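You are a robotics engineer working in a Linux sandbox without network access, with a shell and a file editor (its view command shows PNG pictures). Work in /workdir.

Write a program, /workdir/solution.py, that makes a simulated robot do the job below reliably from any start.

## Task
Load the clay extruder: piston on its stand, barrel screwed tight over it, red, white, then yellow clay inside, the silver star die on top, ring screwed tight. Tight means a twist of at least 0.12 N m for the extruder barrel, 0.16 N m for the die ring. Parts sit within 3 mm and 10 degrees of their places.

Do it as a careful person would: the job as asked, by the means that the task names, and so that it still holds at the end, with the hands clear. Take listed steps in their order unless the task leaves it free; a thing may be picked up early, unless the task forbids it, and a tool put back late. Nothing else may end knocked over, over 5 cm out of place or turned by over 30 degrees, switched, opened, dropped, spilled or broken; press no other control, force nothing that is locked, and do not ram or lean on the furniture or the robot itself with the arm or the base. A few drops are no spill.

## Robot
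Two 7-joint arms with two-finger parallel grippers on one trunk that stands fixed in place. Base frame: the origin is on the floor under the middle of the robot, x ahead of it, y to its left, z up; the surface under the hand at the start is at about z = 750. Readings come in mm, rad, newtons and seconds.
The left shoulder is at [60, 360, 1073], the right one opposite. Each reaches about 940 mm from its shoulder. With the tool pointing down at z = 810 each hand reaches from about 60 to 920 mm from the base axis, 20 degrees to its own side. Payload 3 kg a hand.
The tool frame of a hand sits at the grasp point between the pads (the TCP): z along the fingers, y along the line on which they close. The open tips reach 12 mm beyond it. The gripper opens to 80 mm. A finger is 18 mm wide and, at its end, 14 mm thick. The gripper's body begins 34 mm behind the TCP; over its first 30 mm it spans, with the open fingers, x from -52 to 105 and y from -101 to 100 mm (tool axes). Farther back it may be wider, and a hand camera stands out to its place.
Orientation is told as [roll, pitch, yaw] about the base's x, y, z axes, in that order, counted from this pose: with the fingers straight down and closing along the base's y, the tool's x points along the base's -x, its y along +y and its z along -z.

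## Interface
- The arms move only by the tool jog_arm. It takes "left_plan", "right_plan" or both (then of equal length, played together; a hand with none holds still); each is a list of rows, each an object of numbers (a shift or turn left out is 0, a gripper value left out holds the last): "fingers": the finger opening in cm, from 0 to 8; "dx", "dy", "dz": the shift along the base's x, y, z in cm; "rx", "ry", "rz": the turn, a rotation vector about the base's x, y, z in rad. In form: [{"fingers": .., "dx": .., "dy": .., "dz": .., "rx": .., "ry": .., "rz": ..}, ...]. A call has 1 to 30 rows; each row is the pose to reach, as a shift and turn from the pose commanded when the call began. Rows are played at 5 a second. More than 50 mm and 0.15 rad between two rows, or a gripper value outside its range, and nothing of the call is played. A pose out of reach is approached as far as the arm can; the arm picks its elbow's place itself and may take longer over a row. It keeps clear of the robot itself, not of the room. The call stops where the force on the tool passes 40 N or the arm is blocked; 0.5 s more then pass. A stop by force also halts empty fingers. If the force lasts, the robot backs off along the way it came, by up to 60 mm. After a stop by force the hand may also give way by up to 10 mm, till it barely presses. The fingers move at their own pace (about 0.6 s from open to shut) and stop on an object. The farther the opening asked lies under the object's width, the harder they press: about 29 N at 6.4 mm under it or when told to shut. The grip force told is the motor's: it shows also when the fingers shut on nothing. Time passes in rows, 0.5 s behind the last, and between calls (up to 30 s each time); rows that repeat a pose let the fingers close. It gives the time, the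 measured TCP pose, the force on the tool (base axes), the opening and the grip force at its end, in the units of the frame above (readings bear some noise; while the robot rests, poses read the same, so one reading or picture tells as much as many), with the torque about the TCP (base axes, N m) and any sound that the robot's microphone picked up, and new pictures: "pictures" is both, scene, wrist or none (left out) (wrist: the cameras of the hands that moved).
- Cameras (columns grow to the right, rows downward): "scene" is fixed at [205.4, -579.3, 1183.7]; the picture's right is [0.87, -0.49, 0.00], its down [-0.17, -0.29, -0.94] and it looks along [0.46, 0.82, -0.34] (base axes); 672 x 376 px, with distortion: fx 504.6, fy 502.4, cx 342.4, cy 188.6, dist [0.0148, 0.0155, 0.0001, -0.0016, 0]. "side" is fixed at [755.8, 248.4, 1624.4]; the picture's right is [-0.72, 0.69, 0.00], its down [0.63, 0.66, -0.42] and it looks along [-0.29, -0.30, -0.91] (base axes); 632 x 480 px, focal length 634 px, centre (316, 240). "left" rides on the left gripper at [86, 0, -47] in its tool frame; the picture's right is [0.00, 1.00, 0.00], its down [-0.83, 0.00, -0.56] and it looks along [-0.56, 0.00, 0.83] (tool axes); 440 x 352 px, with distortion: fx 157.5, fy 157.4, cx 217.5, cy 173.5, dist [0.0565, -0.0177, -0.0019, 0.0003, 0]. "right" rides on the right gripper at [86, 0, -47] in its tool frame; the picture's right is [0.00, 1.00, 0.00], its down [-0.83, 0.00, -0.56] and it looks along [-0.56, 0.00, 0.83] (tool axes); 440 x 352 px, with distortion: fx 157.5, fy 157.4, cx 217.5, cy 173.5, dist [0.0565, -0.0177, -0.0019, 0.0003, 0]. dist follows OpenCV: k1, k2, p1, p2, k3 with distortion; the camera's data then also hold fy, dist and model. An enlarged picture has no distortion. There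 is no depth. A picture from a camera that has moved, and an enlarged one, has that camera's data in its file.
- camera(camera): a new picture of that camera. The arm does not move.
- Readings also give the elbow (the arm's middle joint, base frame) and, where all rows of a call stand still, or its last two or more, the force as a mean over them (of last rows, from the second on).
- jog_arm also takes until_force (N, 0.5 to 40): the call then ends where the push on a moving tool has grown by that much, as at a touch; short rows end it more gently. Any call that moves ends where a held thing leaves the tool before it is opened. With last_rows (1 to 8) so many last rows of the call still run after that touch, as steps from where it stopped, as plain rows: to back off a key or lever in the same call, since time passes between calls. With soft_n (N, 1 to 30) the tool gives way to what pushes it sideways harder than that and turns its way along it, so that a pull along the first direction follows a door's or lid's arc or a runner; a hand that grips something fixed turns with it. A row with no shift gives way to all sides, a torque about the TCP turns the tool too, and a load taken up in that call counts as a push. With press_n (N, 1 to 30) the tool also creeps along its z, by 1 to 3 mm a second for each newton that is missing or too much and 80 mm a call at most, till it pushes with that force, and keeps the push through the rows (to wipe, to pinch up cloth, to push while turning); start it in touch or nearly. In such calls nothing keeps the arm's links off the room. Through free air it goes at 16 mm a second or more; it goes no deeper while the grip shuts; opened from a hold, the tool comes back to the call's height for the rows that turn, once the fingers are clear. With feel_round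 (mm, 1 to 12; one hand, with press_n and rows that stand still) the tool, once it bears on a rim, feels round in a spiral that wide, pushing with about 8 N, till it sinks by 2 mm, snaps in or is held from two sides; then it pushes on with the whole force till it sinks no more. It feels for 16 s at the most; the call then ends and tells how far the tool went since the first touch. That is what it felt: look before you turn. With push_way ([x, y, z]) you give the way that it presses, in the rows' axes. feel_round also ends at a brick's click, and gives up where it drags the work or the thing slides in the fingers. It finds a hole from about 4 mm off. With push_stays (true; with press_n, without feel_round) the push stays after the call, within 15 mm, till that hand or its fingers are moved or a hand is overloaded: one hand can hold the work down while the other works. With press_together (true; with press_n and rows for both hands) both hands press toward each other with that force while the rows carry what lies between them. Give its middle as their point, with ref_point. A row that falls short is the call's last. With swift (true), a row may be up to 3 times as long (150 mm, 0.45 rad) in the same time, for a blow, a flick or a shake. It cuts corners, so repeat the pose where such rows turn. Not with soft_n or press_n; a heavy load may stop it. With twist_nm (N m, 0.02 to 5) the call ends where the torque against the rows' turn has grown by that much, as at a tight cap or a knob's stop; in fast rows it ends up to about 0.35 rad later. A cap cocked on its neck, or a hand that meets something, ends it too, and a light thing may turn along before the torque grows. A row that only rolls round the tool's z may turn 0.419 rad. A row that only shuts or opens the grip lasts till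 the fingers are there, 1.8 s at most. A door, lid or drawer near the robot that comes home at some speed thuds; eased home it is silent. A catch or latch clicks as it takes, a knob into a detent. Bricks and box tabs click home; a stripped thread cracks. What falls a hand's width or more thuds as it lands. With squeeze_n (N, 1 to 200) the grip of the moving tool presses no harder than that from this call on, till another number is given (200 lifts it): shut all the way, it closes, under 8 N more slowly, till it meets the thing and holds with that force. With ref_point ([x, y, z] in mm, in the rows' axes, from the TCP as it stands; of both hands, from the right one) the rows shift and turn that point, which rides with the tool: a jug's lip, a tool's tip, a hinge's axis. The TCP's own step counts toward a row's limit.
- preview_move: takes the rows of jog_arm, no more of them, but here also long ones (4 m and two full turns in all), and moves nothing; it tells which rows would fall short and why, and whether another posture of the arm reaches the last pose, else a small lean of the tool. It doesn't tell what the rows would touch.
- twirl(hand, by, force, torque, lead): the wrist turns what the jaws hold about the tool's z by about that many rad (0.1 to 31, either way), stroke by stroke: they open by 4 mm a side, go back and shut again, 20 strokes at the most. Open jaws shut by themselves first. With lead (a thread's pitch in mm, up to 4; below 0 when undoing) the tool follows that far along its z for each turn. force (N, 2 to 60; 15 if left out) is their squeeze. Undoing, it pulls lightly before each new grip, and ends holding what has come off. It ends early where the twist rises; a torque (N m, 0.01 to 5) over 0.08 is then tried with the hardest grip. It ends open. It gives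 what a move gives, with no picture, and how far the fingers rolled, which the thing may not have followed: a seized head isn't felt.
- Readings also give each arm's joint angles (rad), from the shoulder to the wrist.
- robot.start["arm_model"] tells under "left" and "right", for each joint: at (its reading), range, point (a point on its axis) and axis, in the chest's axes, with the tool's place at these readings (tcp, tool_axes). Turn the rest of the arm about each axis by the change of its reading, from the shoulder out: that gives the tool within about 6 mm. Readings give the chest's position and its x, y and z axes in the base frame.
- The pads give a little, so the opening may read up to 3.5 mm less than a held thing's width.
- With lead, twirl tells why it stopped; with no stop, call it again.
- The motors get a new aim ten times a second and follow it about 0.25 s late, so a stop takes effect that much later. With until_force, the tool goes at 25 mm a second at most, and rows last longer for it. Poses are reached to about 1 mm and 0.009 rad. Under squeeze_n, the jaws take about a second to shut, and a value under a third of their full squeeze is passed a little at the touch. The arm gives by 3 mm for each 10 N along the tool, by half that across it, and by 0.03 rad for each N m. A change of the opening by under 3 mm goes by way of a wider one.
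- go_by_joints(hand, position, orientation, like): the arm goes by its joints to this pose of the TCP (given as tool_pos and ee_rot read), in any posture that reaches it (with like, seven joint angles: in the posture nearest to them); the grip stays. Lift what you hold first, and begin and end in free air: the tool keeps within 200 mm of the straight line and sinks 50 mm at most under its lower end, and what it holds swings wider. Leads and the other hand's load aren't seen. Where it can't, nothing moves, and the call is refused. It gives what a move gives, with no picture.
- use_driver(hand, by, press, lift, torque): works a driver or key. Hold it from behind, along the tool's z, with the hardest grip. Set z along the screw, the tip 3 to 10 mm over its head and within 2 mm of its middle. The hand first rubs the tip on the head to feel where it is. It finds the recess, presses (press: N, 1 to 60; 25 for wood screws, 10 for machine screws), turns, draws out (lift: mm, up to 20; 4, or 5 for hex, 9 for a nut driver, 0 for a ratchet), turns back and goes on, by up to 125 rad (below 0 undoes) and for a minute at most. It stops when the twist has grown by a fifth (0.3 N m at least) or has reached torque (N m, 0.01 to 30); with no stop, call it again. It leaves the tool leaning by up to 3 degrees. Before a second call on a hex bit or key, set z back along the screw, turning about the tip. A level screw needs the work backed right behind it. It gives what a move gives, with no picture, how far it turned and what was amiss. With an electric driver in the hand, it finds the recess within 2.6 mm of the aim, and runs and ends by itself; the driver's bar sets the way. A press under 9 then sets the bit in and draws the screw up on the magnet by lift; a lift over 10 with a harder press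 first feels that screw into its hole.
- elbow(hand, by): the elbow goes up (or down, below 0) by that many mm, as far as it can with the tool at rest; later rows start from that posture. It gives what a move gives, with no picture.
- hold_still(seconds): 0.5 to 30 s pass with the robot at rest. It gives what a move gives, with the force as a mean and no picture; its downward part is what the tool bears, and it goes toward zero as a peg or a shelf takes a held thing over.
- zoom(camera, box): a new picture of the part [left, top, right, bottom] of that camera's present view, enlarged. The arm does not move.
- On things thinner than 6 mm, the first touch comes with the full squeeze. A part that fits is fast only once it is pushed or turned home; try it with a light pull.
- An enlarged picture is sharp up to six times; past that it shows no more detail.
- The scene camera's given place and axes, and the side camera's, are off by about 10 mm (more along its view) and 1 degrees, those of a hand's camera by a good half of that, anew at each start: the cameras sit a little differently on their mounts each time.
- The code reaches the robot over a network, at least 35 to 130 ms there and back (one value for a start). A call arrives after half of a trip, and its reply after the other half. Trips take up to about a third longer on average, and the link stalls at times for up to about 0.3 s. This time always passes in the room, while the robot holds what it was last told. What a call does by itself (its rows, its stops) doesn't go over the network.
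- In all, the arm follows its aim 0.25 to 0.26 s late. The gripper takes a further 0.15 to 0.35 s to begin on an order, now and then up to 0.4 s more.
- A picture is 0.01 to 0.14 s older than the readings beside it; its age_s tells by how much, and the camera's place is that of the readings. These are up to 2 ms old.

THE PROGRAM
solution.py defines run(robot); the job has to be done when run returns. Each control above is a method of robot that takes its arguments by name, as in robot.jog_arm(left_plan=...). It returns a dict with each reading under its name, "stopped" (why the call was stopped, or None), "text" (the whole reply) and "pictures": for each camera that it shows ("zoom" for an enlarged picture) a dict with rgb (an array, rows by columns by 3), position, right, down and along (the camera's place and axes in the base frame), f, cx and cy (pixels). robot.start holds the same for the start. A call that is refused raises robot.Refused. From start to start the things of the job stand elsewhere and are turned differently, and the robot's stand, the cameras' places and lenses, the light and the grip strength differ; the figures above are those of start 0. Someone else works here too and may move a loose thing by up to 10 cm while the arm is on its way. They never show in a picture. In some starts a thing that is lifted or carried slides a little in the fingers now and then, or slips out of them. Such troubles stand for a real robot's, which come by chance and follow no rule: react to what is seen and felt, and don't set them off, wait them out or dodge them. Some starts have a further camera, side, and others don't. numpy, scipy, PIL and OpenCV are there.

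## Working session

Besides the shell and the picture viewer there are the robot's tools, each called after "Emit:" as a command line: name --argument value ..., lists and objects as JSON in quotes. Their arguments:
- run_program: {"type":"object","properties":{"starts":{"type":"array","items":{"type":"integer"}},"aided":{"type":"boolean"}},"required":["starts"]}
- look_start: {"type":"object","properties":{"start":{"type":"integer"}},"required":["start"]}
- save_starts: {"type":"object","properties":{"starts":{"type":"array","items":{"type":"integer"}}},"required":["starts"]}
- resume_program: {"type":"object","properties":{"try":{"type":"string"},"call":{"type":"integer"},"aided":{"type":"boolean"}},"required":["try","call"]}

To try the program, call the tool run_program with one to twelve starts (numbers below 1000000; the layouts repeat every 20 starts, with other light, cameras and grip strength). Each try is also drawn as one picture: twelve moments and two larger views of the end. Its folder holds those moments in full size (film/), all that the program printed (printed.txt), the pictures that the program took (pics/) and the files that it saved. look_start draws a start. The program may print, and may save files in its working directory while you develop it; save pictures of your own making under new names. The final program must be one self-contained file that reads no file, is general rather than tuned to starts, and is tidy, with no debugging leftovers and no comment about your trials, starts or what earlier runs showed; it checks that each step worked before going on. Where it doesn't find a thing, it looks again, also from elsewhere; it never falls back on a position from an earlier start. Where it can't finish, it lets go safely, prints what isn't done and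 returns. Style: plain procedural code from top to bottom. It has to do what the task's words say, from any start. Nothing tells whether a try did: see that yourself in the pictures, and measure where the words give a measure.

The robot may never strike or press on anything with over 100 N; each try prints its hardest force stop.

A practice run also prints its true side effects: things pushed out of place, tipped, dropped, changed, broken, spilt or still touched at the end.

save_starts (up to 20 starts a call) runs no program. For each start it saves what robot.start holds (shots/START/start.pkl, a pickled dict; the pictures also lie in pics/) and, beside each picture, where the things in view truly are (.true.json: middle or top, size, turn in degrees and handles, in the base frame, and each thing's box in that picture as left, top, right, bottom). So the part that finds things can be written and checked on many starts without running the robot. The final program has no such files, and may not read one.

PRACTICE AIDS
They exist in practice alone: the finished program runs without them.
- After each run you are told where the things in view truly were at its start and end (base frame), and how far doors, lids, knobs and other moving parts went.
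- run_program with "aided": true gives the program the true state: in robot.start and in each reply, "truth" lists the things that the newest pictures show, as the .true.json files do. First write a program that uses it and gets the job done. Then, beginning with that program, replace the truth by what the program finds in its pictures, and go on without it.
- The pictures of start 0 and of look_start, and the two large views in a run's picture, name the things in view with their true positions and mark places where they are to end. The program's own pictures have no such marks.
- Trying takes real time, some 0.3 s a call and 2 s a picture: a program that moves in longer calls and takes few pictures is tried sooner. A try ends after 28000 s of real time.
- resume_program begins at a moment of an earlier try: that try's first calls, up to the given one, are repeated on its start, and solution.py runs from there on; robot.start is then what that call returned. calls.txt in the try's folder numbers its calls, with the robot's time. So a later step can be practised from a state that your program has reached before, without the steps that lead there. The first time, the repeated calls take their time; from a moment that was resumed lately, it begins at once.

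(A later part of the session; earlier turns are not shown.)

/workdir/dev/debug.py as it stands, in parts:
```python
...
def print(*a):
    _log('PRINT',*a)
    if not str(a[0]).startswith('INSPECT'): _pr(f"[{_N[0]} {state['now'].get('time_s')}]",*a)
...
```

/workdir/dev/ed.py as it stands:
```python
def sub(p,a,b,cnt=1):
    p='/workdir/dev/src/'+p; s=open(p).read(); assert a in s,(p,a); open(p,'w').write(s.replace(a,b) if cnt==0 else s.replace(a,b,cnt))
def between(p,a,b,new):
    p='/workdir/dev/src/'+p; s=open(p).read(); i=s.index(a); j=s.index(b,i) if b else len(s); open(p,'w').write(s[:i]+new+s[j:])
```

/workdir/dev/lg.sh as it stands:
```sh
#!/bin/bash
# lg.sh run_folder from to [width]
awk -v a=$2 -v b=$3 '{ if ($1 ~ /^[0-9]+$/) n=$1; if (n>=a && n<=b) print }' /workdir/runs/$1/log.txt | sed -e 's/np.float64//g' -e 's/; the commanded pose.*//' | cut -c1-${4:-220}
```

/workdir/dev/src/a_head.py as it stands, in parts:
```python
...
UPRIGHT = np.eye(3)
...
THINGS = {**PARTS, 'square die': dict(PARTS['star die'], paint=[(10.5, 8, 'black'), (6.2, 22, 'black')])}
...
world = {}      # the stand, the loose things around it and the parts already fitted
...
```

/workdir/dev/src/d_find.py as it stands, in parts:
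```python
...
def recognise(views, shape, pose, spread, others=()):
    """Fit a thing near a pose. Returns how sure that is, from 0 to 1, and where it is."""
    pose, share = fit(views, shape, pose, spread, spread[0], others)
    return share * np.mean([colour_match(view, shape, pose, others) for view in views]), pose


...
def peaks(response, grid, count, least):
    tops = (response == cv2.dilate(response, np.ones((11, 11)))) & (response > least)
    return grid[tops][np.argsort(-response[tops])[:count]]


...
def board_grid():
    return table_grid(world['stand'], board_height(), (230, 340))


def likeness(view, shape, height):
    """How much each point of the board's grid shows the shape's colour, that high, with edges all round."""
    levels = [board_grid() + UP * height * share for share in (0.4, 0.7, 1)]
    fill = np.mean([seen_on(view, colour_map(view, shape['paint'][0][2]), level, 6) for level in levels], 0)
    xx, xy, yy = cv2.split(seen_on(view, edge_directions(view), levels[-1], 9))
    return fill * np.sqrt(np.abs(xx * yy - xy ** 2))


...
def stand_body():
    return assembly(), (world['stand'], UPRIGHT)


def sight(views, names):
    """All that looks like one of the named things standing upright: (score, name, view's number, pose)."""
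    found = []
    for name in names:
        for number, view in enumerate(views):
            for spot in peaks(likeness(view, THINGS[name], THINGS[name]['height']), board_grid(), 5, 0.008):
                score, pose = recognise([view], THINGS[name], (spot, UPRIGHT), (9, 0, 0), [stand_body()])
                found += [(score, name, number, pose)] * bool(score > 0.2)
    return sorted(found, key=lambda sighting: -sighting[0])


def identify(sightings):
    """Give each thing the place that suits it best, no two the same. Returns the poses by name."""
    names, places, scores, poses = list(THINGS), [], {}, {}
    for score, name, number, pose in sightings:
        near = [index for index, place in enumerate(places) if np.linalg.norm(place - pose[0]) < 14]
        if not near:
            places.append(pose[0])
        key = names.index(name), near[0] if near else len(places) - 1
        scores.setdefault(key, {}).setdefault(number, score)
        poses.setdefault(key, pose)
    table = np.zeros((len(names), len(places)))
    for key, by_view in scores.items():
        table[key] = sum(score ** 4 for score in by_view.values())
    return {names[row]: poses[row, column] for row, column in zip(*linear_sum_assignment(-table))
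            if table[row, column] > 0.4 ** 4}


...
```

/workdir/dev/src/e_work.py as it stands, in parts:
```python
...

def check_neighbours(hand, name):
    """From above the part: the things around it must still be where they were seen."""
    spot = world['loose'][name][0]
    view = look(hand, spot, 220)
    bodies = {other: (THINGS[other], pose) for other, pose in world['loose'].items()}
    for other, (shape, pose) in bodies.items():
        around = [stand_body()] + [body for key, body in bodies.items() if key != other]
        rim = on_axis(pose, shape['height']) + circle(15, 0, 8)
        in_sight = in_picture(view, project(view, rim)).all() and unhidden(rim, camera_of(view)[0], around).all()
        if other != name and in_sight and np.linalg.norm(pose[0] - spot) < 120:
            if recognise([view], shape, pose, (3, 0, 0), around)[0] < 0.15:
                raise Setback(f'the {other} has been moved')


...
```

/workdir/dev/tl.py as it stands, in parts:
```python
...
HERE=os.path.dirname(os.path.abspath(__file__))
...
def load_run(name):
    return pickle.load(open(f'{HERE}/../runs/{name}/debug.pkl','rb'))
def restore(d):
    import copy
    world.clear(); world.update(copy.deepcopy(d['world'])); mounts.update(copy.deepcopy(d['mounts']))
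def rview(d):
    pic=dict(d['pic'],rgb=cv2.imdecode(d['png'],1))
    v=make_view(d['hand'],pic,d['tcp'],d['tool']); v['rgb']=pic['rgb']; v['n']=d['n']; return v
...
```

Emit:
run_program --starts '[36,37,38,40,41,42,43,44]' --aided true

```text
start 36: the program ran to its end; ended at 643 s after 380 calls; force stops 0; side effects: none; picture: runs/030_start36/film.png
truly, at the start (base frame, mm): piston middle [716.0, 109.0, 766.0], turned 155.0 degrees; clay slug middle [657.0, -108.0, 767.0], turned -166.0 degrees; clay slug middle [734.0, -82.0, 767.0], turned 145.0 degrees; clay slug middle [630.0, 77.0, 767.0], turned 77.0 degrees; star die middle [700.0, -148.0, 770.0], turned -90.0 degrees; extruder barrel middle [732.0, 168.0, 798.0], turned -31.0 degrees; die ring middle [612.0, 202.0, 766.0], turned -126.0 degrees; square die middle [635.0, -148.0, 770.0], turned -90.0 degrees; notebook middle [615.0, 385.0, 756.0], turned 7.0 degrees; extruder stand middle [705.0, 20.0, 809.0], turned -90.0 degrees; scale power key middle [781.0, -324.0, 772.0], slid to -0.0 (shut 0.0, open 2.0); clay work board middle [670.0, 20.0, 754.0], turned -90.0 degrees; scale tare key middle [778.0, -418.0, 772.0], slid to -0.0 (shut 0.0, open 2.0); unbaked clay toadstool middle [850.0, 400.0, 782.0], turned -70.0 degrees; digital scale middle [848.0, -373.0, 762.0], turned -92.0 degrees; microfibre cloth middle [865.0, 218.0, 761.0], its own corners [[789.0, 301.0, 753.0], [785.0, 291.0, 759.0], [773.0, 286.0, 762.0], [795.0, 302.0, 770.0]], 27% lying open
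truly, at the end (base frame, mm): piston middle [701.0, 19.0, 859.0], turned 93.0 degrees; clay slug middle [701.0, 19.0, 874.0], turned -143.0 degrees; clay slug middle [701.0, 19.0, 890.0], turned -177.0 degrees; clay slug middle [702.0, 19.0, 906.0], turned -29.0 degrees; star die middle [700.0, 19.0, 928.0], turned -92.0 degrees; extruder barrel middle [701.0, 19.0, 884.0], turned -91.0 degrees; die ring middle [701.0, 19.0, 922.0], turned -112.0 degrees; notebook middle [615.0, 385.0, 756.0], turned 7.0 degrees; scale tare key middle [778.0, -418.0, 772.0], slid to -0.0 (shut 0.0, open 2.0); scale power key middle [781.0, -324.0, 772.0], slid to -0.0 (shut 0.0, open 2.0); square die middle [635.0, -148.0, 770.0], turned -90.0 degrees; unbaked clay toadstool middle [850.0, 400.0, 782.0], turned -70.0 degrees; digital scale middle [848.0, -373.0, 762.0], turned -92.0 degrees; baking tile middle [850.0, 400.0, 753.0], turned -87.0 degrees
truly, parts that move: scale power key slides from 0 (shut) to 2 (open) mm: -0 at the start, -0 to -0 on the way, -0 at the end; scale tare key slides from 0 (shut) to 2 (open) mm: -0 at the start, -0 to -0 on the way, -0 at the end; top pedestal drawer slides from 0 (shut) to 455 (open) mm: 0 at the start, 0 to 0 on the way, 0 at the end
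[65 92.4] DROP barrel from 46 f 0.0
[66 94.6] Setback with the barrel: the fingers are 0.0 mm apart
[89 134.8] Setback with the barrel: the ring has been moved
[112 175.3] Setback with the barrel: the ring has been moved
[134 214.4] Setback with the barrel: the ring has been moved
[225 378.5] DROP white clay from 106 f 0.0
[226 380.9] Setback with the white clay: the fingers are 0.0 mm apart
[318 516.0] DROP ring from 156 f 0.0
[319 518.8] Setback with the ring: the fingers are 0.1 mm apart
[379 638.2] The extruder is loaded.

start 37: the program ran to its end; ended at 508 s after 296 calls; force stops 0; side effects: none; picture: runs/030_start37/film.png
truly, at the start (base frame, mm): piston middle [749.0, -154.0, 766.0], turned 164.0 degrees; clay slug middle [741.0, -71.0, 767.0], turned -166.0 degrees; clay slug middle [629.0, 141.0, 767.0], turned 61.0 degrees; clay slug middle [619.0, 26.0, 767.0], turned 157.0 degrees; star die middle [697.0, -168.0, 770.0], turned -96.0 degrees; extruder barrel middle [710.0, 125.0, 798.0], turned -90.0 degrees; die ring middle [670.0, 188.0, 766.0], turned -90.0 degrees; scale power key middle [781.0, -324.0, 772.0], slid to -0.0 (shut 0.0, open 2.0); square die middle [635.0, -148.0, 770.0], turned -90.0 degrees; scale tare key middle [778.0, -418.0, 772.0], slid to -0.0 (shut 0.0, open 2.0); digital scale middle [848.0, -373.0, 762.0], turned -92.0 degrees; notebook middle [615.0, 385.0, 756.0], turned 7.0 degrees; catalyst bottle cap middle [900.0, -545.0, 854.0], turned -105.0 degrees; extruder stand middle [705.0, 20.0, 809.0], turned -90.0 degrees; clay work board middle [670.0, 20.0, 754.0], turned -90.0 degrees; catalyst bottle middle [900.0, -545.0, 804.0], turned -105.0 degrees
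truly, at the end (base frame, mm): piston middle [701.0, 19.0, 859.0], turned 153.0 degrees; clay slug middle [701.0, 19.0, 874.0], turned -154.0 degrees; clay slug middle [701.0, 20.0, 890.0], turned 35.0 degrees; clay slug middle [701.0, 19.0, 906.0], turned 151.0 degrees; star die middle [701.0, 20.0, 928.0], turned -93.0 degrees; extruder barrel middle [701.0, 19.0, 884.0], turned -89.0 degrees; die ring middle [701.0, 19.0, 922.0], turned -132.0 degrees; notebook middle [615.0, 385.0, 756.0], turned 7.0 degrees; scale tare key middle [778.0, -418.0, 772.0], slid to -0.0 (shut 0.0, open 2.0); square die middle [635.0, -148.0, 770.0], turned -90.0 degrees; unbaked clay toadstool middle [850.0, 400.0, 782.0], turned -70.0 degrees; digital scale middle [848.0, -373.0, 762.0], turned -92.0 degrees; baking tile middle [850.0, 400.0, 753.0], turned -87.0 degrees; catalyst bottle cap middle [900.0, -545.0, 854.0], turned -105.0 degrees
truly, parts that move: scale power key slides from 0 (shut) to 2 (open) mm: -0 at the start, -0 to -0 on the way, -0 at the end; scale tare key slides from 0 (shut) to 2 (open) mm: -0 at the start, -0 to -0 on the way, -0 at the end; top pedestal drawer slides from 0 (shut) to 455 (open) mm: 0 at the start, 0 to 0 on the way, 0 at the end
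[115 206.8] Setback with the white clay: the ring has been moved
[162 272.4] DROP yellow clay from 100 f 0.0
[163 276.8] Setback with the yellow clay: the fingers are 0.0 mm apart
[234 379.9] DROP ring from 51 f 0.0
[235 382.9] Setback with the ring: the fingers are 0.2 mm apart
[295 503.1] The extruder is loaded.

start 38: the program ran to its end; ended at 540 s after 306 calls; force stops 0; side effects: none; picture: runs/030_start38/film.png
truly, at the start (base frame, mm): piston middle [656.0, -74.0, 766.0], turned 42.0 degrees; clay slug middle [743.0, -119.0, 767.0], turned -166.0 degrees; clay slug middle [602.0, -59.0, 767.0], turned 144.0 degrees; clay slug middle [632.0, 62.0, 767.0], turned -161.0 degrees; star die middle [703.0, -161.0, 770.0], turned 14.0 degrees; extruder barrel middle [701.0, 116.0, 798.0], turned 73.0 degrees; die ring middle [667.0, 203.0, 766.0], turned 171.0 degrees; square die middle [635.0, -148.0, 770.0], turned -90.0 degrees; notebook middle [615.0, 385.0, 756.0], turned 7.0 degrees; extruder stand middle [705.0, 20.0, 809.0], turned -90.0 degrees; clay work board middle [670.0, 20.0, 754.0], turned -90.0 degrees; scale power key middle [781.0, -324.0, 772.0], slid to -0.0 (shut 0.0, open 2.0); scale tare key middle [778.0, -418.0, 772.0], slid to -0.0 (shut 0.0, open 2.0); microfibre cloth middle [865.0, 218.0, 761.0], its own corners [[789.0, 301.0, 753.0], [785.0, 291.0, 759.0], [773.0, 286.0, 762.0], [795.0, 302.0, 770.0]], 27% lying open
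truly, at the end (base frame, mm): piston middle [699.0, 19.0, 859.0], turned 61.0 degrees; clay slug middle [699.0, 20.0, 874.0], turned -135.0 degrees; clay slug middle [699.0, 20.0, 890.0], turned 98.0 degrees; clay slug middle [699.0, 19.0, 906.0], turned -5.0 degrees; star die middle [699.0, 19.0, 928.0], turned 15.0 degrees; extruder barrel middle [700.0, 19.0, 884.0], turned 68.0 degrees; die ring middle [700.0, 19.0, 922.0], turned 157.0 degrees; notebook middle [615.0, 385.0, 756.0], turned 7.0 degrees; scale tare key middle [778.0, -418.0, 772.0], slid to -0.0 (shut 0.0, open 2.0); scale power key middle [781.0, -324.0, 772.0], slid to -0.0 (shut 0.0, open 2.0); square die middle [635.0, -148.0, 770.0], turned -90.0 degrees; unbaked clay toadstool middle [850.0, 400.0, 782.0], turned -70.0 degrees; digital scale middle [848.0, -373.0, 762.0], turned -92.0 degrees; baking tile middle [850.0, 400.0, 753.0], turned -87.0 degrees; catalyst bottle cap middle [900.0, -545.0, 854.0], turned -105.0 degrees
truly, parts that move: scale power key slides from 0 (shut) to 2 (open) mm: -0 at the start, -0 to -0 on the way, -0 at the end; scale tare key slides from 0 (shut) to 2 (open) mm: -0 at the start, -0 to -0 on the way, -0 at the end; top pedestal drawer slides from 0 (shut) to 455 (open) mm: 0 at the start, 0 to 0 on the way, 0 at the end
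[104 191.0] DROP red clay from 195 f 0.1
[105 192.9] Setback with the red clay: the fingers are 0.0 mm apart
[153 263.8] DROP white clay from 97 f 0.0
[154 266.8] Setback with the white clay: the fingers are 0.2 mm apart
[203 345.0] DROP yellow clay from 66 f 0.0
[204 349.8] Setback with the yellow clay: the fingers are 1.1 mm apart
[305 535.4] The extruder is loaded.

start 40: the program ran to its end; ended at 580 s after 338 calls; force stops 0; side effects: none; picture: runs/030_start40/film.png
truly, at the start (base frame, mm): piston middle [739.0, 104.0, 766.0], turned 81.0 degrees; clay slug middle [601.0, 109.0, 767.0], turned -100.0 degrees; clay slug middle [594.0, -111.0, 767.0], turned -56.0 degrees; clay slug middle [664.0, 182.0, 767.0], turned -147.0 degrees; star die middle [698.0, -138.0, 770.0], turned -134.0 degrees; extruder barrel middle [597.0, 32.0, 798.0], turned -24.0 degrees; die ring middle [599.0, 188.0, 766.0], turned -43.0 degrees; square die middle [635.0, -148.0, 770.0], turned -90.0 degrees; notebook middle [615.0, 385.0, 756.0], turned 7.0 degrees; extruder stand middle [705.0, 20.0, 809.0], turned -90.0 degrees; microfibre cloth middle [865.0, 218.0, 761.0], its own corners [[789.0, 301.0, 753.0], [785.0, 291.0, 759.0], [773.0, 286.0, 762.0], [795.0, 302.0, 770.0]], 27% lying open; scale power key middle [781.0, -324.0, 772.0], slid to -0.0 (shut 0.0, open 2.0); clay work board middle [670.0, 20.0, 754.0], turned -90.0 degrees; unbaked clay toadstool middle [850.0, 400.0, 782.0], turned -70.0 degrees; scale tare key middle [778.0, -418.0, 772.0], slid to -0.0 (shut 0.0, open 2.0); baking tile middle [850.0, 400.0, 753.0], turned -87.0 degrees
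truly, at the end (base frame, mm): piston middle [699.0, 19.0, 859.0], turned 81.0 degrees; clay slug middle [699.0, 20.0, 874.0], turned -54.0 degrees; clay slug middle [699.0, 19.0, 890.0], turned -77.0 degrees; clay slug middle [698.0, 19.0, 906.0], turned -137.0 degrees; star die middle [699.0, 20.0, 928.0], turned -136.0 degrees; extruder barrel middle [699.0, 19.0, 884.0], turned -18.0 degrees; die ring middle [699.0, 19.0, 922.0], turned -30.0 degrees; notebook middle [615.0, 385.0, 756.0], turned 7.0 degrees; scale tare key middle [778.0, -418.0, 772.0], slid to -0.0 (shut 0.0, open 2.0); scale power key middle [781.0, -324.0, 772.0], slid to -0.0 (shut 0.0, open 2.0); square die middle [635.0, -149.0, 770.0], turned -90.0 degrees; unbaked clay toadstool middle [850.0, 400.0, 782.0], turned -70.0 degrees; digital scale middle [848.0, -373.0, 762.0], turned -92.0 degrees; baking tile middle [850.0, 400.0, 753.0], turned -87.0 degrees
truly, parts that move: scale power key slides from 0 (shut) to 2 (open) mm: -0 at the start, -0 to -0 on the way, -0 at the end; scale tare key slides from 0 (shut) to 2 (open) mm: -0 at the start, -0 to -0 on the way, -0 at the end; top pedestal drawer slides from 0 (shut) to 455 (open) mm: 0 at the start, 0 to 0 on the way, 0 at the end
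[43 68.0] DROP piston from 137 f 0.3
[44 70.6] Setback with the piston: the fingers are 0.2 mm apart
[135 231.2] DROP red clay from 119 f 0.0
[136 233.6] Setback with the red clay: the fingers are 0.1 mm apart
[185 308.8] DROP white clay from 156 f 0.0
[186 311.1] Setback with the white clay: the fingers are 0.1 mm apart
[276 449.2] DROP ring from 216 f 0.2
[277 451.6] Setback with the ring: the fingers are 0.4 mm apart
[337 575.7] The extruder is loaded.

start 41: the program ran to its end; ended at 630 s after 376 calls; force stops 0; side effects: none; picture: runs/030_start41/film.png
truly, at the start (base frame, mm): piston middle [605.0, -49.0, 766.0], turned -86.0 degrees; clay slug middle [658.0, -124.0, 767.0], turned -112.0 degrees; clay slug middle [592.0, -124.0, 767.0], turned -20.0 degrees; clay slug middle [606.0, 15.0, 767.0], turned -6.0 degrees; star die middle [678.0, -174.0, 770.0], turned -72.0 degrees; extruder barrel middle [666.0, 84.0, 798.0], turned 104.0 degrees; die ring middle [744.0, 96.0, 766.0], turned -4.0 degrees; notebook middle [615.0, 335.0, 756.0], turned 7.0 degrees; extruder stand middle [705.0, -30.0, 809.0], turned -90.0 degrees; clay work board middle [670.0, -30.0, 754.0], turned -90.0 degrees; square die middle [635.0, -198.0, 770.0], turned -90.0 degrees; microfibre cloth middle [865.0, 168.0, 761.0], its own corners [[789.0, 251.0, 753.0], [785.0, 241.0, 759.0], [773.0, 236.0, 762.0], [795.0, 252.0, 770.0]], 27% lying open; unbaked clay toadstool middle [850.0, 350.0, 782.0], turned -70.0 degrees; baking tile middle [850.0, 350.0, 753.0], turned -87.0 degrees
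truly, at the end (base frame, mm): piston middle [698.0, -29.0, 859.0], turned -119.0 degrees; clay slug middle [698.0, -29.0, 874.0], turned -68.0 degrees; clay slug middle [699.0, -30.0, 890.0], turned -7.0 degrees; clay slug middle [699.0, -29.0, 906.0], turned 38.0 degrees; star die middle [698.0, -30.0, 928.0], turned -42.0 degrees; extruder barrel middle [698.0, -29.0, 884.0], turned 128.0 degrees; die ring middle [698.0, -29.0, 922.0], turned -19.0 degrees; notebook middle [615.0, 335.0, 756.0], turned 7.0 degrees; square die middle [635.0, -198.0, 770.0], turned -90.0 degrees; scale power key middle [781.0, -374.0, 772.0], slid to -0.0 (shut 0.0, open 2.0); unbaked clay toadstool middle [850.0, 350.0, 782.0], turned -70.0 degrees; digital scale middle [848.0, -423.0, 762.0], turned -92.0 degrees; baking tile middle [850.0, 350.0, 753.0], turned -87.0 degrees
truly, parts that move: top pedestal drawer slides from 0 (shut) to 455 (open) mm: 0 at the start, 0 to 0 on the way, 0 at the end; scale power key slides from 0 (shut) to 2 (open) mm: -0 at the start, -0 to -0 on the way, -0 at the end; dial turns from 0 (shut) to 355 (open) degrees: 0 at the start, 0 to 0 on the way, 0 at the end
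[76 117.5] DROP barrel from 132 f 0.6
[77 118.7] Setback with the barrel: the fingers are 0.0 mm apart
[160 277.2] DROP red clay from 118 f 0.0
[161 279.6] Setback with the red clay: the fingers are 0.0 mm apart
[233 379.1] DROP yellow clay from 116 f 0.0
[234 381.5] Setback with the yellow clay: the fingers are 0.1 mm apart
[286 456.4] DROP star die from 158 f 0.0
[287 458.8] Setback with the star die: the fingers are 0.0 mm apart
[375 624.9] The extruder is loaded.

start 42: the program ran to its end; ended at 472 s after 278 calls; force stops 0; side effects: none; picture: runs/030_start42/film.png
truly, at the start (base frame, mm): piston middle [593.0, 148.0, 766.0], turned 100.0 degrees; clay slug middle [676.0, 139.0, 767.0], turned -142.0 degrees; clay slug middle [610.0, 23.0, 767.0], turned -144.0 degrees; clay slug middle [720.0, -151.0, 767.0], turned -83.0 degrees; star die middle [621.0, -83.0, 770.0], turned -16.0 degrees; extruder barrel middle [723.0, 131.0, 798.0], turned -112.0 degrees; die ring middle [609.0, 87.0, 766.0], turned 12.0 degrees; notebook middle [615.0, 385.0, 756.0], turned 7.0 degrees; square die middle [635.0, -148.0, 770.0], turned -90.0 degrees; extruder stand middle [705.0, 20.0, 809.0], turned -90.0 degrees; clay work board middle [670.0, 20.0, 754.0], turned -90.0 degrees; microfibre cloth middle [865.0, 218.0, 761.0], its own corners [[789.0, 301.0, 753.0], [785.0, 291.0, 759.0], [773.0, 286.0, 762.0], [795.0, 302.0, 770.0]], 27% lying open; unbaked clay toadstool middle [850.0, 400.0, 782.0], turned -70.0 degrees; scale power key middle [781.0, -324.0, 772.0], slid to -0.0 (shut 0.0, open 2.0); baking tile middle [850.0, 400.0, 753.0], turned -87.0 degrees; scale tare key middle [778.0, -418.0, 772.0], slid to -0.0 (shut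 0.0, open 2.0)
truly, at the end (base frame, mm): piston middle [700.0, 19.0, 859.0], turned 23.0 degrees; clay slug middle [700.0, 20.0, 874.0], turned -142.0 degrees; clay slug middle [700.0, 19.0, 890.0], turned -138.0 degrees; clay slug middle [700.0, 18.0, 906.0], turned -83.0 degrees; star die middle [700.0, 19.0, 928.0], turned -2.0 degrees; extruder barrel middle [700.0, 19.0, 884.0], turned -113.0 degrees; die ring middle [700.0, 19.0, 922.0], turned -40.0 degrees; notebook middle [615.0, 385.0, 756.0], turned 7.0 degrees; scale tare key middle [778.0, -418.0, 772.0], slid to -0.0 (shut 0.0, open 2.0); scale power key middle [781.0, -324.0, 772.0], slid to -0.0 (shut 0.0, open 2.0); square die middle [635.0, -148.0, 770.0], turned -90.0 degrees; unbaked clay toadstool middle [850.0, 400.0, 782.0], turned -70.0 degrees; digital scale middle [848.0, -373.0, 762.0], turned -92.0 degrees; baking tile middle [850.0, 400.0, 753.0], turned -87.0 degrees; catalyst bottle cap middle [900.0, -545.0, 854.0], turned -105.0 degrees
truly, parts that move: scale power key slides from 0 (shut) to 2 (open) mm: -0 at the start, -0 to -0 on the way, -0 at the end; scale tare key slides from 0 (shut) to 2 (open) mm: -0 at the start, -0 to -0 on the way, -0 at the end; top pedestal drawer slides from 0 (shut) to 455 (open) mm: 0 at the start, 0 to 0 on the way, 0 at the end
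[43 68.5] DROP piston from 50 f 0.0
[44 71.1] Setback with the piston: the fingers are 0.0 mm apart
[74 121.2] Setback with the piston: stopped in row 8 (left hand): the held thing left the tool; the commanded pose is now the measured one
[277 467.5] The extruder is loaded.

start 43: the program ran to its end; ended at 613 s after 324 calls; force stops 0; side effects: none; picture: runs/030_start43/film.png
truly, at the start (base frame, mm): piston middle [606.0, 47.0, 766.0], turned 68.0 degrees; clay slug middle [694.0, -71.0, 767.0], turned -12.0 degrees; clay slug middle [617.0, -11.0, 767.0], turned -164.0 degrees; clay slug middle [622.0, -70.0, 767.0], turned 131.0 degrees; star die middle [727.0, -128.0, 770.0], turned -158.0 degrees; extruder barrel middle [734.0, 170.0, 798.0], turned 36.0 degrees; die ring middle [668.0, 118.0, 766.0], turned 73.0 degrees; square die middle [635.0, -148.0, 770.0], turned -90.0 degrees; notebook middle [615.0, 385.0, 756.0], turned 7.0 degrees; extruder stand middle [705.0, 20.0, 809.0], turned -90.0 degrees; scale power key middle [781.0, -324.0, 772.0], slid to -0.0 (shut 0.0, open 2.0); clay work board middle [670.0, 20.0, 754.0], turned -90.0 degrees; scale tare key middle [778.0, -418.0, 772.0], slid to -0.0 (shut 0.0, open 2.0)
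truly, at the end (base frame, mm): piston middle [700.0, 19.0, 859.0], turned 68.0 degrees; clay slug middle [698.0, -16.0, 779.0], turned -13.0 degrees; clay slug middle [617.0, -12.0, 767.0], turned -164.0 degrees; clay slug middle [622.0, -71.0, 767.0], turned 131.0 degrees; star die middle [727.0, -129.0, 770.0], turned -158.0 degrees; extruder barrel middle [700.0, 19.0, 884.0], turned 38.0 degrees; die ring middle [669.0, 117.0, 766.0], turned 73.0 degrees; notebook middle [615.0, 385.0, 756.0], turned 7.0 degrees; scale tare key middle [778.0, -418.0, 772.0], slid to -0.0 (shut 0.0, open 2.0); scale power key middle [781.0, -324.0, 772.0], slid to -0.0 (shut 0.0, open 2.0); square die middle [635.0, -149.0, 770.0], turned -90.0 degrees; unbaked clay toadstool middle [850.0, 400.0, 782.0], turned -70.0 degrees; digital scale middle [848.0, -373.0, 762.0], turned -92.0 degrees; baking tile middle [850.0, 400.0, 753.0], turned -87.0 degrees; catalyst bottle cap middle [900.0, -545.0, 854.0], turned -105.0 degrees
truly, parts that move: scale power key slides from 0 (shut) to 2 (open) mm: -0 at the start, -0 to -0 on the way, -0 at the end; scale tare key slides from 0 (shut) to 2 (open) mm: -0 at the start, -0 to -0 on the way, -0 at the end; top pedestal drawer slides from 0 (shut) to 455 (open) mm: 0 at the start, 0 to 0 on the way, 0 at the end
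[43 70.0] DROP piston from 136 f 0.2
[44 73.5] Setback with the piston: the fingers are 0.0 mm apart
[137 263.1] DROP red clay from 195 f 0.6
[138 265.5] Setback with the red clay: the fingers are 0.0 mm apart
[158 299.7] Setback with the red clay: there is no room for the hand at the red clay
[178 337.0] Setback with the red clay: there is no room for the hand at the red clay
[199 375.7] Setback with the red clay: there is no room for the hand at the red clay
[219 411.8] Setback with the red clay: there is no room for the hand at the red clay
[239 448.2] Setback with the red clay: there is no room for the hand at the red clay
[261 489.4] Setback with the red clay: there is no room for the hand at the red clay
[281 526.4] Setback with the red clay: there is no room for the hand at the red clay
[301 563.4] Setback with the red clay: there is no room for the hand at the red clay
[323 604.7] Setback with the red clay: there is no room for the hand at the red clay
[323 604.7] Not done: red clay, white clay, yellow clay, star die, ring (the red clay could not be fitted).

start 44: the program ran to its end; ended at 670 s after 380 calls; force stops 0; side effects: none; picture: runs/030_start44/film.png
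truly, at the start (base frame, mm): piston middle [595.0, -129.0, 766.0], turned -85.0 degrees; clay slug middle [632.0, -3.0, 767.0], turned 18.0 degrees; clay slug middle [603.0, -45.0, 767.0], turned 32.0 degrees; clay slug middle [621.0, 39.0, 767.0], turned -145.0 degrees; star die middle [729.0, -156.0, 770.0], turned -122.0 degrees; extruder barrel middle [604.0, 103.0, 798.0], turned -85.0 degrees; die ring middle [670.0, 188.0, 766.0], turned -90.0 degrees; notebook middle [615.0, 385.0, 756.0], turned 7.0 degrees; extruder stand middle [705.0, 20.0, 809.0], turned -90.0 degrees; square die middle [635.0, -148.0, 770.0], turned -90.0 degrees; clay work board middle [670.0, 20.0, 754.0], turned -90.0 degrees; microfibre cloth middle [865.0, 218.0, 761.0], its own corners [[789.0, 301.0, 753.0], [785.0, 291.0, 759.0], [773.0, 286.0, 762.0], [795.0, 302.0, 770.0]], 27% lying open; unbaked clay toadstool middle [850.0, 400.0, 782.0], turned -70.0 degrees; baking tile middle [850.0, 400.0, 753.0], turned -87.0 degrees; scale power key middle [781.0, -324.0, 772.0], slid to -0.0 (shut 0.0, open 2.0); scale tare key middle [778.0, -418.0, 772.0], slid to -0.0 (shut 0.0, open 2.0)
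truly, at the end (base frame, mm): piston middle [702.0, 20.0, 859.0], turned -120.0 degrees; clay slug middle [703.0, 20.0, 874.0], turned 91.0 degrees; clay slug middle [703.0, 20.0, 890.0], turned -3.0 degrees; clay slug middle [702.0, 20.0, 906.0], turned 133.0 degrees; star die middle [702.0, 20.0, 928.0], turned -122.0 degrees; extruder barrel middle [702.0, 20.0, 884.0], turned -109.0 degrees; die ring middle [702.0, 20.0, 922.0], turned -28.0 degrees; notebook middle [615.0, 385.0, 756.0], turned 7.0 degrees; scale tare key middle [778.0, -418.0, 772.0], slid to -0.0 (shut 0.0, open 2.0); scale power key middle [781.0, -324.0, 772.0], slid to -0.0 (shut 0.0, open 2.0); square die middle [636.0, -148.0, 770.0], turned -90.0 degrees; unbaked clay toadstool middle [850.0, 400.0, 782.0], turned -70.0 degrees; digital scale middle [848.0, -373.0, 762.0], turned -92.0 degrees; baking tile middle [850.0, 400.0, 753.0], turned -87.0 degrees; catalyst bottle cap middle [900.0, -545.0, 854.0], turned -105.0 degrees
truly, parts that move: scale power key slides from 0 (shut) to 2 (open) mm: -0 at the start, -0 to -0 on the way, -0 at the end; scale tare key slides from 0 (shut) to 2 (open) mm: -0 at the start, -0 to -0 on the way, -0 at the end; top pedestal drawer slides from 0 (shut) to 455 (open) mm: 0 at the start, 0 to 0 on the way, 0 at the end
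[44 68.5] DROP piston from 30 f 0.0
[45 71.5] Setback with the piston: the fingers are 0.1 mm apart
[140 250.2] DROP red clay from 90 f 0.0
[141 253.0] Setback with the red clay: the fingers are 0.0 mm apart
[245 419.5] Setback with the ring: stopped in row 7 (left hand): the held thing left the tool; the commanded pose is now the measured one
[293 498.7] Setback with the ring: the fingers meet something on their way to the ring
[379 665.1] The extruder is loaded.
```

```bash
cd /workdir/dev; for f in ../runs/*/log.txt; do awk -v f=$(basename $(dirname $f)) '/^[0-9]+ /{ if ($0 ~ /held thing left/) { match(prev,/pos \[[^]]*\]/); a=substr(prev,RSTART,RLENGTH); match($0,/pos \[[^]]*\]/); b=substr($0,RSTART,RLENGTH); match($0,/row [0-9]+/); print f,$1,$2,$3,$5,substr($0,RSTART,RLENGTH),a,"->",b } prev=$0 }' $f; done; echo; ./lg.sh 030_start36 66 160 330 | grep -E "identify|STUDY|PRINT|check_neigh" | sed -e 's/, 1.0)//g' -e 's/, 7[56][0-9].[0-9]//g' | cut -c1-260
```

```text
017_start6 60 89.3 travel<insert 8 row 7 pos [675.0, 30.2, 818.0] -> pos [692.7, -45.5, 951.4]
017_start7 175 260.6 travel<insert 12 row 7 pos [619.2, 188.1, 772.4] -> pos [627.6, 167.9, 979.7]
017_start8 158 232.8 travel<insert 11 row 8 pos [741.6, -190.0, 780.7] -> pos [730.3, -142.7, 971.3]
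017_start8 175 259.8 travel<insert 11 row 7 pos [748.1, -181.5, 781.1] -> pos [743.1, -169.6, 972.3]
020_start7 208 318.2 travel<set_down<_run0 30 row 8 pos [677.9, 144.2, 776.7] -> pos [676.7, 144.9, 989.7]
021_start8 158 248.5 travel<insert 11 row 7 pos [742.1, -189.4, 781.6] -> pos [740.1, -175.4, 974.1]
023_start23 48 77.8 travel<_tip<_run0 30 row 7 pos [733.8, 170.2, 816.8] -> pos [728.4, 168.8, 945.5]
030_start42 74 121.2 travel<insert<insert 13 row 8 pos [594.3, 151.2, 775.0] -> pos [632.1, 102.0, 911.0]
030_start44 245 419.5 travel<insert<insert 13 row 7 pos [670.8, 188.9, 773.7] -> pos [675.0, 163.1, 989.2]

PRINT Setback with the barrel: the fingers are 0.0 mm apart
     identify {'barrel': ([732.7, 166.3], 'red clay': ([657.8, -109.1], 'white clay': ([734.1, -81.9], 'yellow clay': ([630.1, 77.1], 'star die': ([700.7, -148.0], 'ring': ([786.3, 172.6], 'square die': ([635.1, -148.1]}
     STUDY barrel [733. 166. 759.] -> (array([731.7, 167. , 799.9]), array([0., 0., 1.]))
     identify {'red clay': ([657.8, -109.1], 'white clay': ([734.1, -81.9], 'yellow clay': ([630.1, 77.1], 'star die': ([700.7, -148.0], 'ring': ([786.3, 172.6], 'square die': ([635.1, -148.1]}
     fit [89] recognise<check_neighbours<approach at [783.72 171.68 759.24] d [-2.59 -0.91  0.  ] tilt [0. 0.] q 0.12
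PRINT Setback with the barrel: the ring has been moved
     identify {'barrel': ([733.1, 166.9], 'red clay': ([658.6, -109.0], 'white clay': ([734.4, -81.8], 'yellow clay': ([630.8, 76.5], 'star die': ([700.6, -148.0], 'ring': ([787.6, 172.1], 'square die': ([635.2, -148.0]}
     STUDY barrel [733. 167. 759.] -> (array([731.9, 166.7, 799. ]), array([0., 0., 1.]))
     identify {'red clay': ([658.6, -109.0], 'white clay': ([734.4, -81.8], 'yellow clay': ([630.8, 76.5], 'star die': ([700.6, -148.0], 'ring': ([787.6, 172.1], 'square die': ([635.2, -148.0]}
     fit [112] recognise<check_neighbours<approach at [790.29 170.48 759.24] d [ 2.7  -1.65  0.  ] tilt [0. 0.] q 0.15
PRINT Setback with the barrel: the ring has been moved
     identify {'barrel': ([732.2, 168.0], 'red clay': ([658.1, -108.3], 'white clay': ([734.4, -81.6], 'yellow clay': ([630.8, 76.8], 'star die': ([700.4, -147.9], 'ring': ([786.8, 172.7], 'square die': ([635.3, -147.8]}
     STUDY barrel [732. 168. 759.] -> (array([731.8, 166.7, 799.3]), array([0., 0., 1.]))
     identify {'red clay': ([658.1, -108.3], 'white clay': ([734.4, -81.6], 'yellow clay': ([630.8, 76.8], 'star die': ([700.4, -147.9], 'ring': ([786.8, 172.7], 'square die': ([635.3, -147.8]}
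     fit [134] recognise<check_neighbours<approach at [782.27 170.91 759.24] d [-4.51 -1.82  0.  ] tilt [0. 0.] q 0.11
PRINT Setback with the barrel: the ring has been moved
     identify {'barrel': ([733.0, 166.5], 'red clay': ([658.2, -109.2], 'white clay': ([733.5, -82.3], 'yellow clay': ([630.7, 76.2], 'star die': ([700.0, -148.4], 'ring': ([612.6, 201.4], 'square die': ([634.9, -148.2]}
     STUDY barrel [733. 166. 759.] -> (array([731.9, 166.8, 799.6]), array([-0.,  0.,  1.]))
     identify {'red clay': ([658.2, -109.2], 'white clay': ([733.5, -82.3], 'yellow clay': ([630.7, 76.2], 'star die': ([700.0, -148.4], 'ring': ([612.6, 201.4], 'square die': ([634.9, -148.2]}
```

```bash
cd /workdir/dev; ./lg.sh 030_start44 245 345 300 | grep -E "STUDY|PRINT|^[0-9]+ [0-9.]+ (pick|let_go|set_down)" | sed -e 's/ M \[[^]]*\]//' -e 's/ j \[[^]]*\]//' | cut -c1-200; echo; ./lg.sh 030_start37 110 135 330 | grep -E "identify|STUDY|PRINT|check_neigh" | sed -e 's/, 1.0)//g' -e 's/, 7[56][0-9].[0-9]//g' | cut -c1-260;  ./lg.sh 030_start43 138 160 330 | grep STUDY
```

```text
PRINT Setback with the ring: stopped in row 7 (left hand): the held thing left the tool
246 421.0 let_go<empty_hands<take_stock L 2 4.54  pos [676.0, 167.1, 989.5] rot [0.007, -0.009, -2.258] F [0.07, 0.11, 0.03] w 46.1 0.1 
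     STUDY ring [800. 140. 759.] -> None
     STUDY ring [850. 178. 759.] -> None
     STUDY ring [548. 235. 759.] -> (array([550.5, 233.9, 757. ]), array([0., 0., 1.]))
293 498.7 pick L 8  {'until_force': 6} pos [550.0, 235.2, 771.1] rot [0.0, 0.0, -1.752] F [0.4, 0.5, -0.3] w 46.1 0.4 stopped in row 7 (left hand): the force on the tool changed by as much as was aske
PRINT Setback with the ring: the fingers meet something on their way to the ring
     STUDY ring [848. 140. 759.] -> None
     STUDY ring [796. 138. 759.] -> None
     STUDY ring [850. 178. 759.] -> None
     STUDY ring [548. 234. 759.] -> (array([550.5, 233.8, 756.7]), array([-0.,  0.,  1.]))
345 586.2 pick L 7  {'until_force': 6} pos [549.3, 235.4, 762.9] rot [-0.002, 0.0, -2.948] F [0.7, -0.1, -0.2] w 45.0 0.2 

     fit [115] recognise<check_neighbours<approach at [619.7   25.69 759.01] d [ 0.96  1.39 -0.  ] tilt [-0.  0.] q 0.98
     fit [115] recognise<check_neighbours<approach at [675.49 185.65 759.01] d [5.58 0.68 0.  ] tilt [0. 0.] q 0.09
PRINT Setback with the white clay: the ring has been moved
     identify {'white clay': ([628.8, 141.1], 'yellow clay': ([619.0, 26.3], 'star die': ([697.2, -169.6], 'ring': ([643.1, 177.9], 'square die': ([634.6, -149.3]}
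     STUDY white clay [629. 141. 759.] -> (array([629.9, 140.6]), array([0., 0., 1.]))
     identify {'yellow clay': ([619.0, 26.3], 'star die': ([697.2, -169.6], 'ring': ([643.1, 177.9], 'square die': ([634.6, -149.3]}
     STUDY red clay [705. -13. 760.] -> (array([697.9, -15.2, 781.6]), array([-0.,  0.,  1.]))
```

```bash
cd /workdir/dev; python3 - <<'E'
from ed import *
between('d_find.py','def sight(','def identify','''def sight(views, names):
    """All that looks like one of the named things standing upright: (score, name, view's number, pose)."""
    found, in_front = [], [stand_body()]
    for name in sorted(names, key=lambda name: name != 'barrel'):
        for number, view in enumerate(views):
            for spot in peaks(likeness(view, THINGS[name], THINGS[name]['height']), board_grid(), 5, 0.008):
                score, pose = recognise([view], THINGS[name], (spot, UPRIGHT), (9, 0, 0), in_front)
                found += [(score, name, number, pose)] * bool(score > 0.2)
        found.sort(key=lambda sighting: -sighting[0])
        # The barrel hides what is behind it, and its top looks much like the ring.
        in_front += [(THINGS[name], pose) for score, _, _, pose in found[:1] if name == 'barrel' and score > 0.45]
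    return found


''')
sub('e_work.py',"    check_neighbours(hand, name)\n    tallest","    if len(world['tried']) < 3:\n        check_neighbours(hand, name)\n    tallest")
E
cat > t22.py <<'E'
# first surveys (and those of 030_start36) against the truth
from tl import *
from multiprocessing import Pool
KEY={'piston':'piston','barrel':'barrel','star die':'star','ring':'ring','square die':'square'}
def one(a):
    run,k=a
    D=load_run(run.split('/')[-1]); ds=[d for d in D['views'] if 'survey' in d['where']][4*k:4*k+4]; restore(ds[-1]); vs=[rview(d) for d in ds]
    truth={}
    for d in D['views']:
        if d['n']>ds[-1]['n'] : break
        for x in d['truth'] or []: truth[x['name']+(str(np.round(np.array(x['centre'][:2])/20)) if 'slug' in x['name'] else '')]=np.array(x['centre'])
    names=[n for n in THINGS if n not in world['fitted']]
    s=sight(vs,names); loose=identify(s); bad=[]; margin=[]
    for n in names:
        cs=[c for t,c in truth.items() if KEY.get(n,'slug') in t]
        if n not in loose: bad.append(n+' missing'); continue
        if cs and min(np.hypot(*(loose[n][0]-c)[:2]) for c in cs)>5: bad.append(f'{n} at {loose[n][0].round()}')
        tot=lambda spot: sum(max([x[0] for x in s if x[1]==n and x[2]==v and np.linalg.norm(x[3][0]-spot)<14] or [0])**4 for v in range(4))**.25
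        others=[tot(x[3][0]) for x in s if x[1]==n and all(np.linalg.norm(x[3][0]-p[0])>14 for p in loose.values())]
        margin.append((round(tot(loose[n][0])-max(others or [0.3]),2),n))
    return run[-11:],k,bad,min(margin)
jobs=[(r,0) for r in sorted(glob.glob(HERE+'/../runs/0[23][0127]_*')) if '020_' not in r]+[(HERE+'/../runs/030_start36',k) for k in (1,2,3)]
R=Pool(4).map(one,jobs); print(len(R))
for r in R:
    if r[2] or r[3][0]<0.25: print(*r)
E
time python3 t22.py
```

```text
37
/021_start2 0 [] (np.float64(0.24), 'square die')
real	0m52.281s
user	1m39.543s
sys	0m1.335s
```

```bash
cd /workdir; ls; ls dev dev/src; cat dev/build.sh; wc -l dev/src/*.py
```

```text
__pycache__
dev
pics
runs
shots
solution.py
start0
view
dev:
base.py
build.sh
corr0.pkl
corr_avg.pkl
corr_camrot.pkl
corr_tcp.pkl
debug.py
ed.py
ex.sh
fit0.py
lg.sh
multi.py
resume.py
sheet.py
src
src_v1
src_v2
src_v3
stats.py
t1.py
t10.py
t11.py
t12.py
t13.py
t14.py
t15.py
t16.py
t17.py
t18.py
t19.py
t2.py
t20.py
t21.py
t22.py
t3.py
t4.py
t5.py
t6.py
t7.py
t8.py
t9.py
tl.py
x.py
y.py
z.py

dev/src:
a_head.py
b_move.py
c_fit.py
d_find.py
e_work.py
#!/bin/bash
cd /workdir/dev
if [ "$1" = clean ]; then cat src/*.py > ../solution.py; else cat src/*.py debug.py $1 > ../solution.py; fi
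python3 -m py_compile ../solution.py && wc -l ../solution.py
   64 dev/src/a_head.py
  159 dev/src/b_move.py
  174 dev/src/c_fit.py
  291 dev/src/d_find.py
  527 dev/src/e_work.py
 1215 total
```

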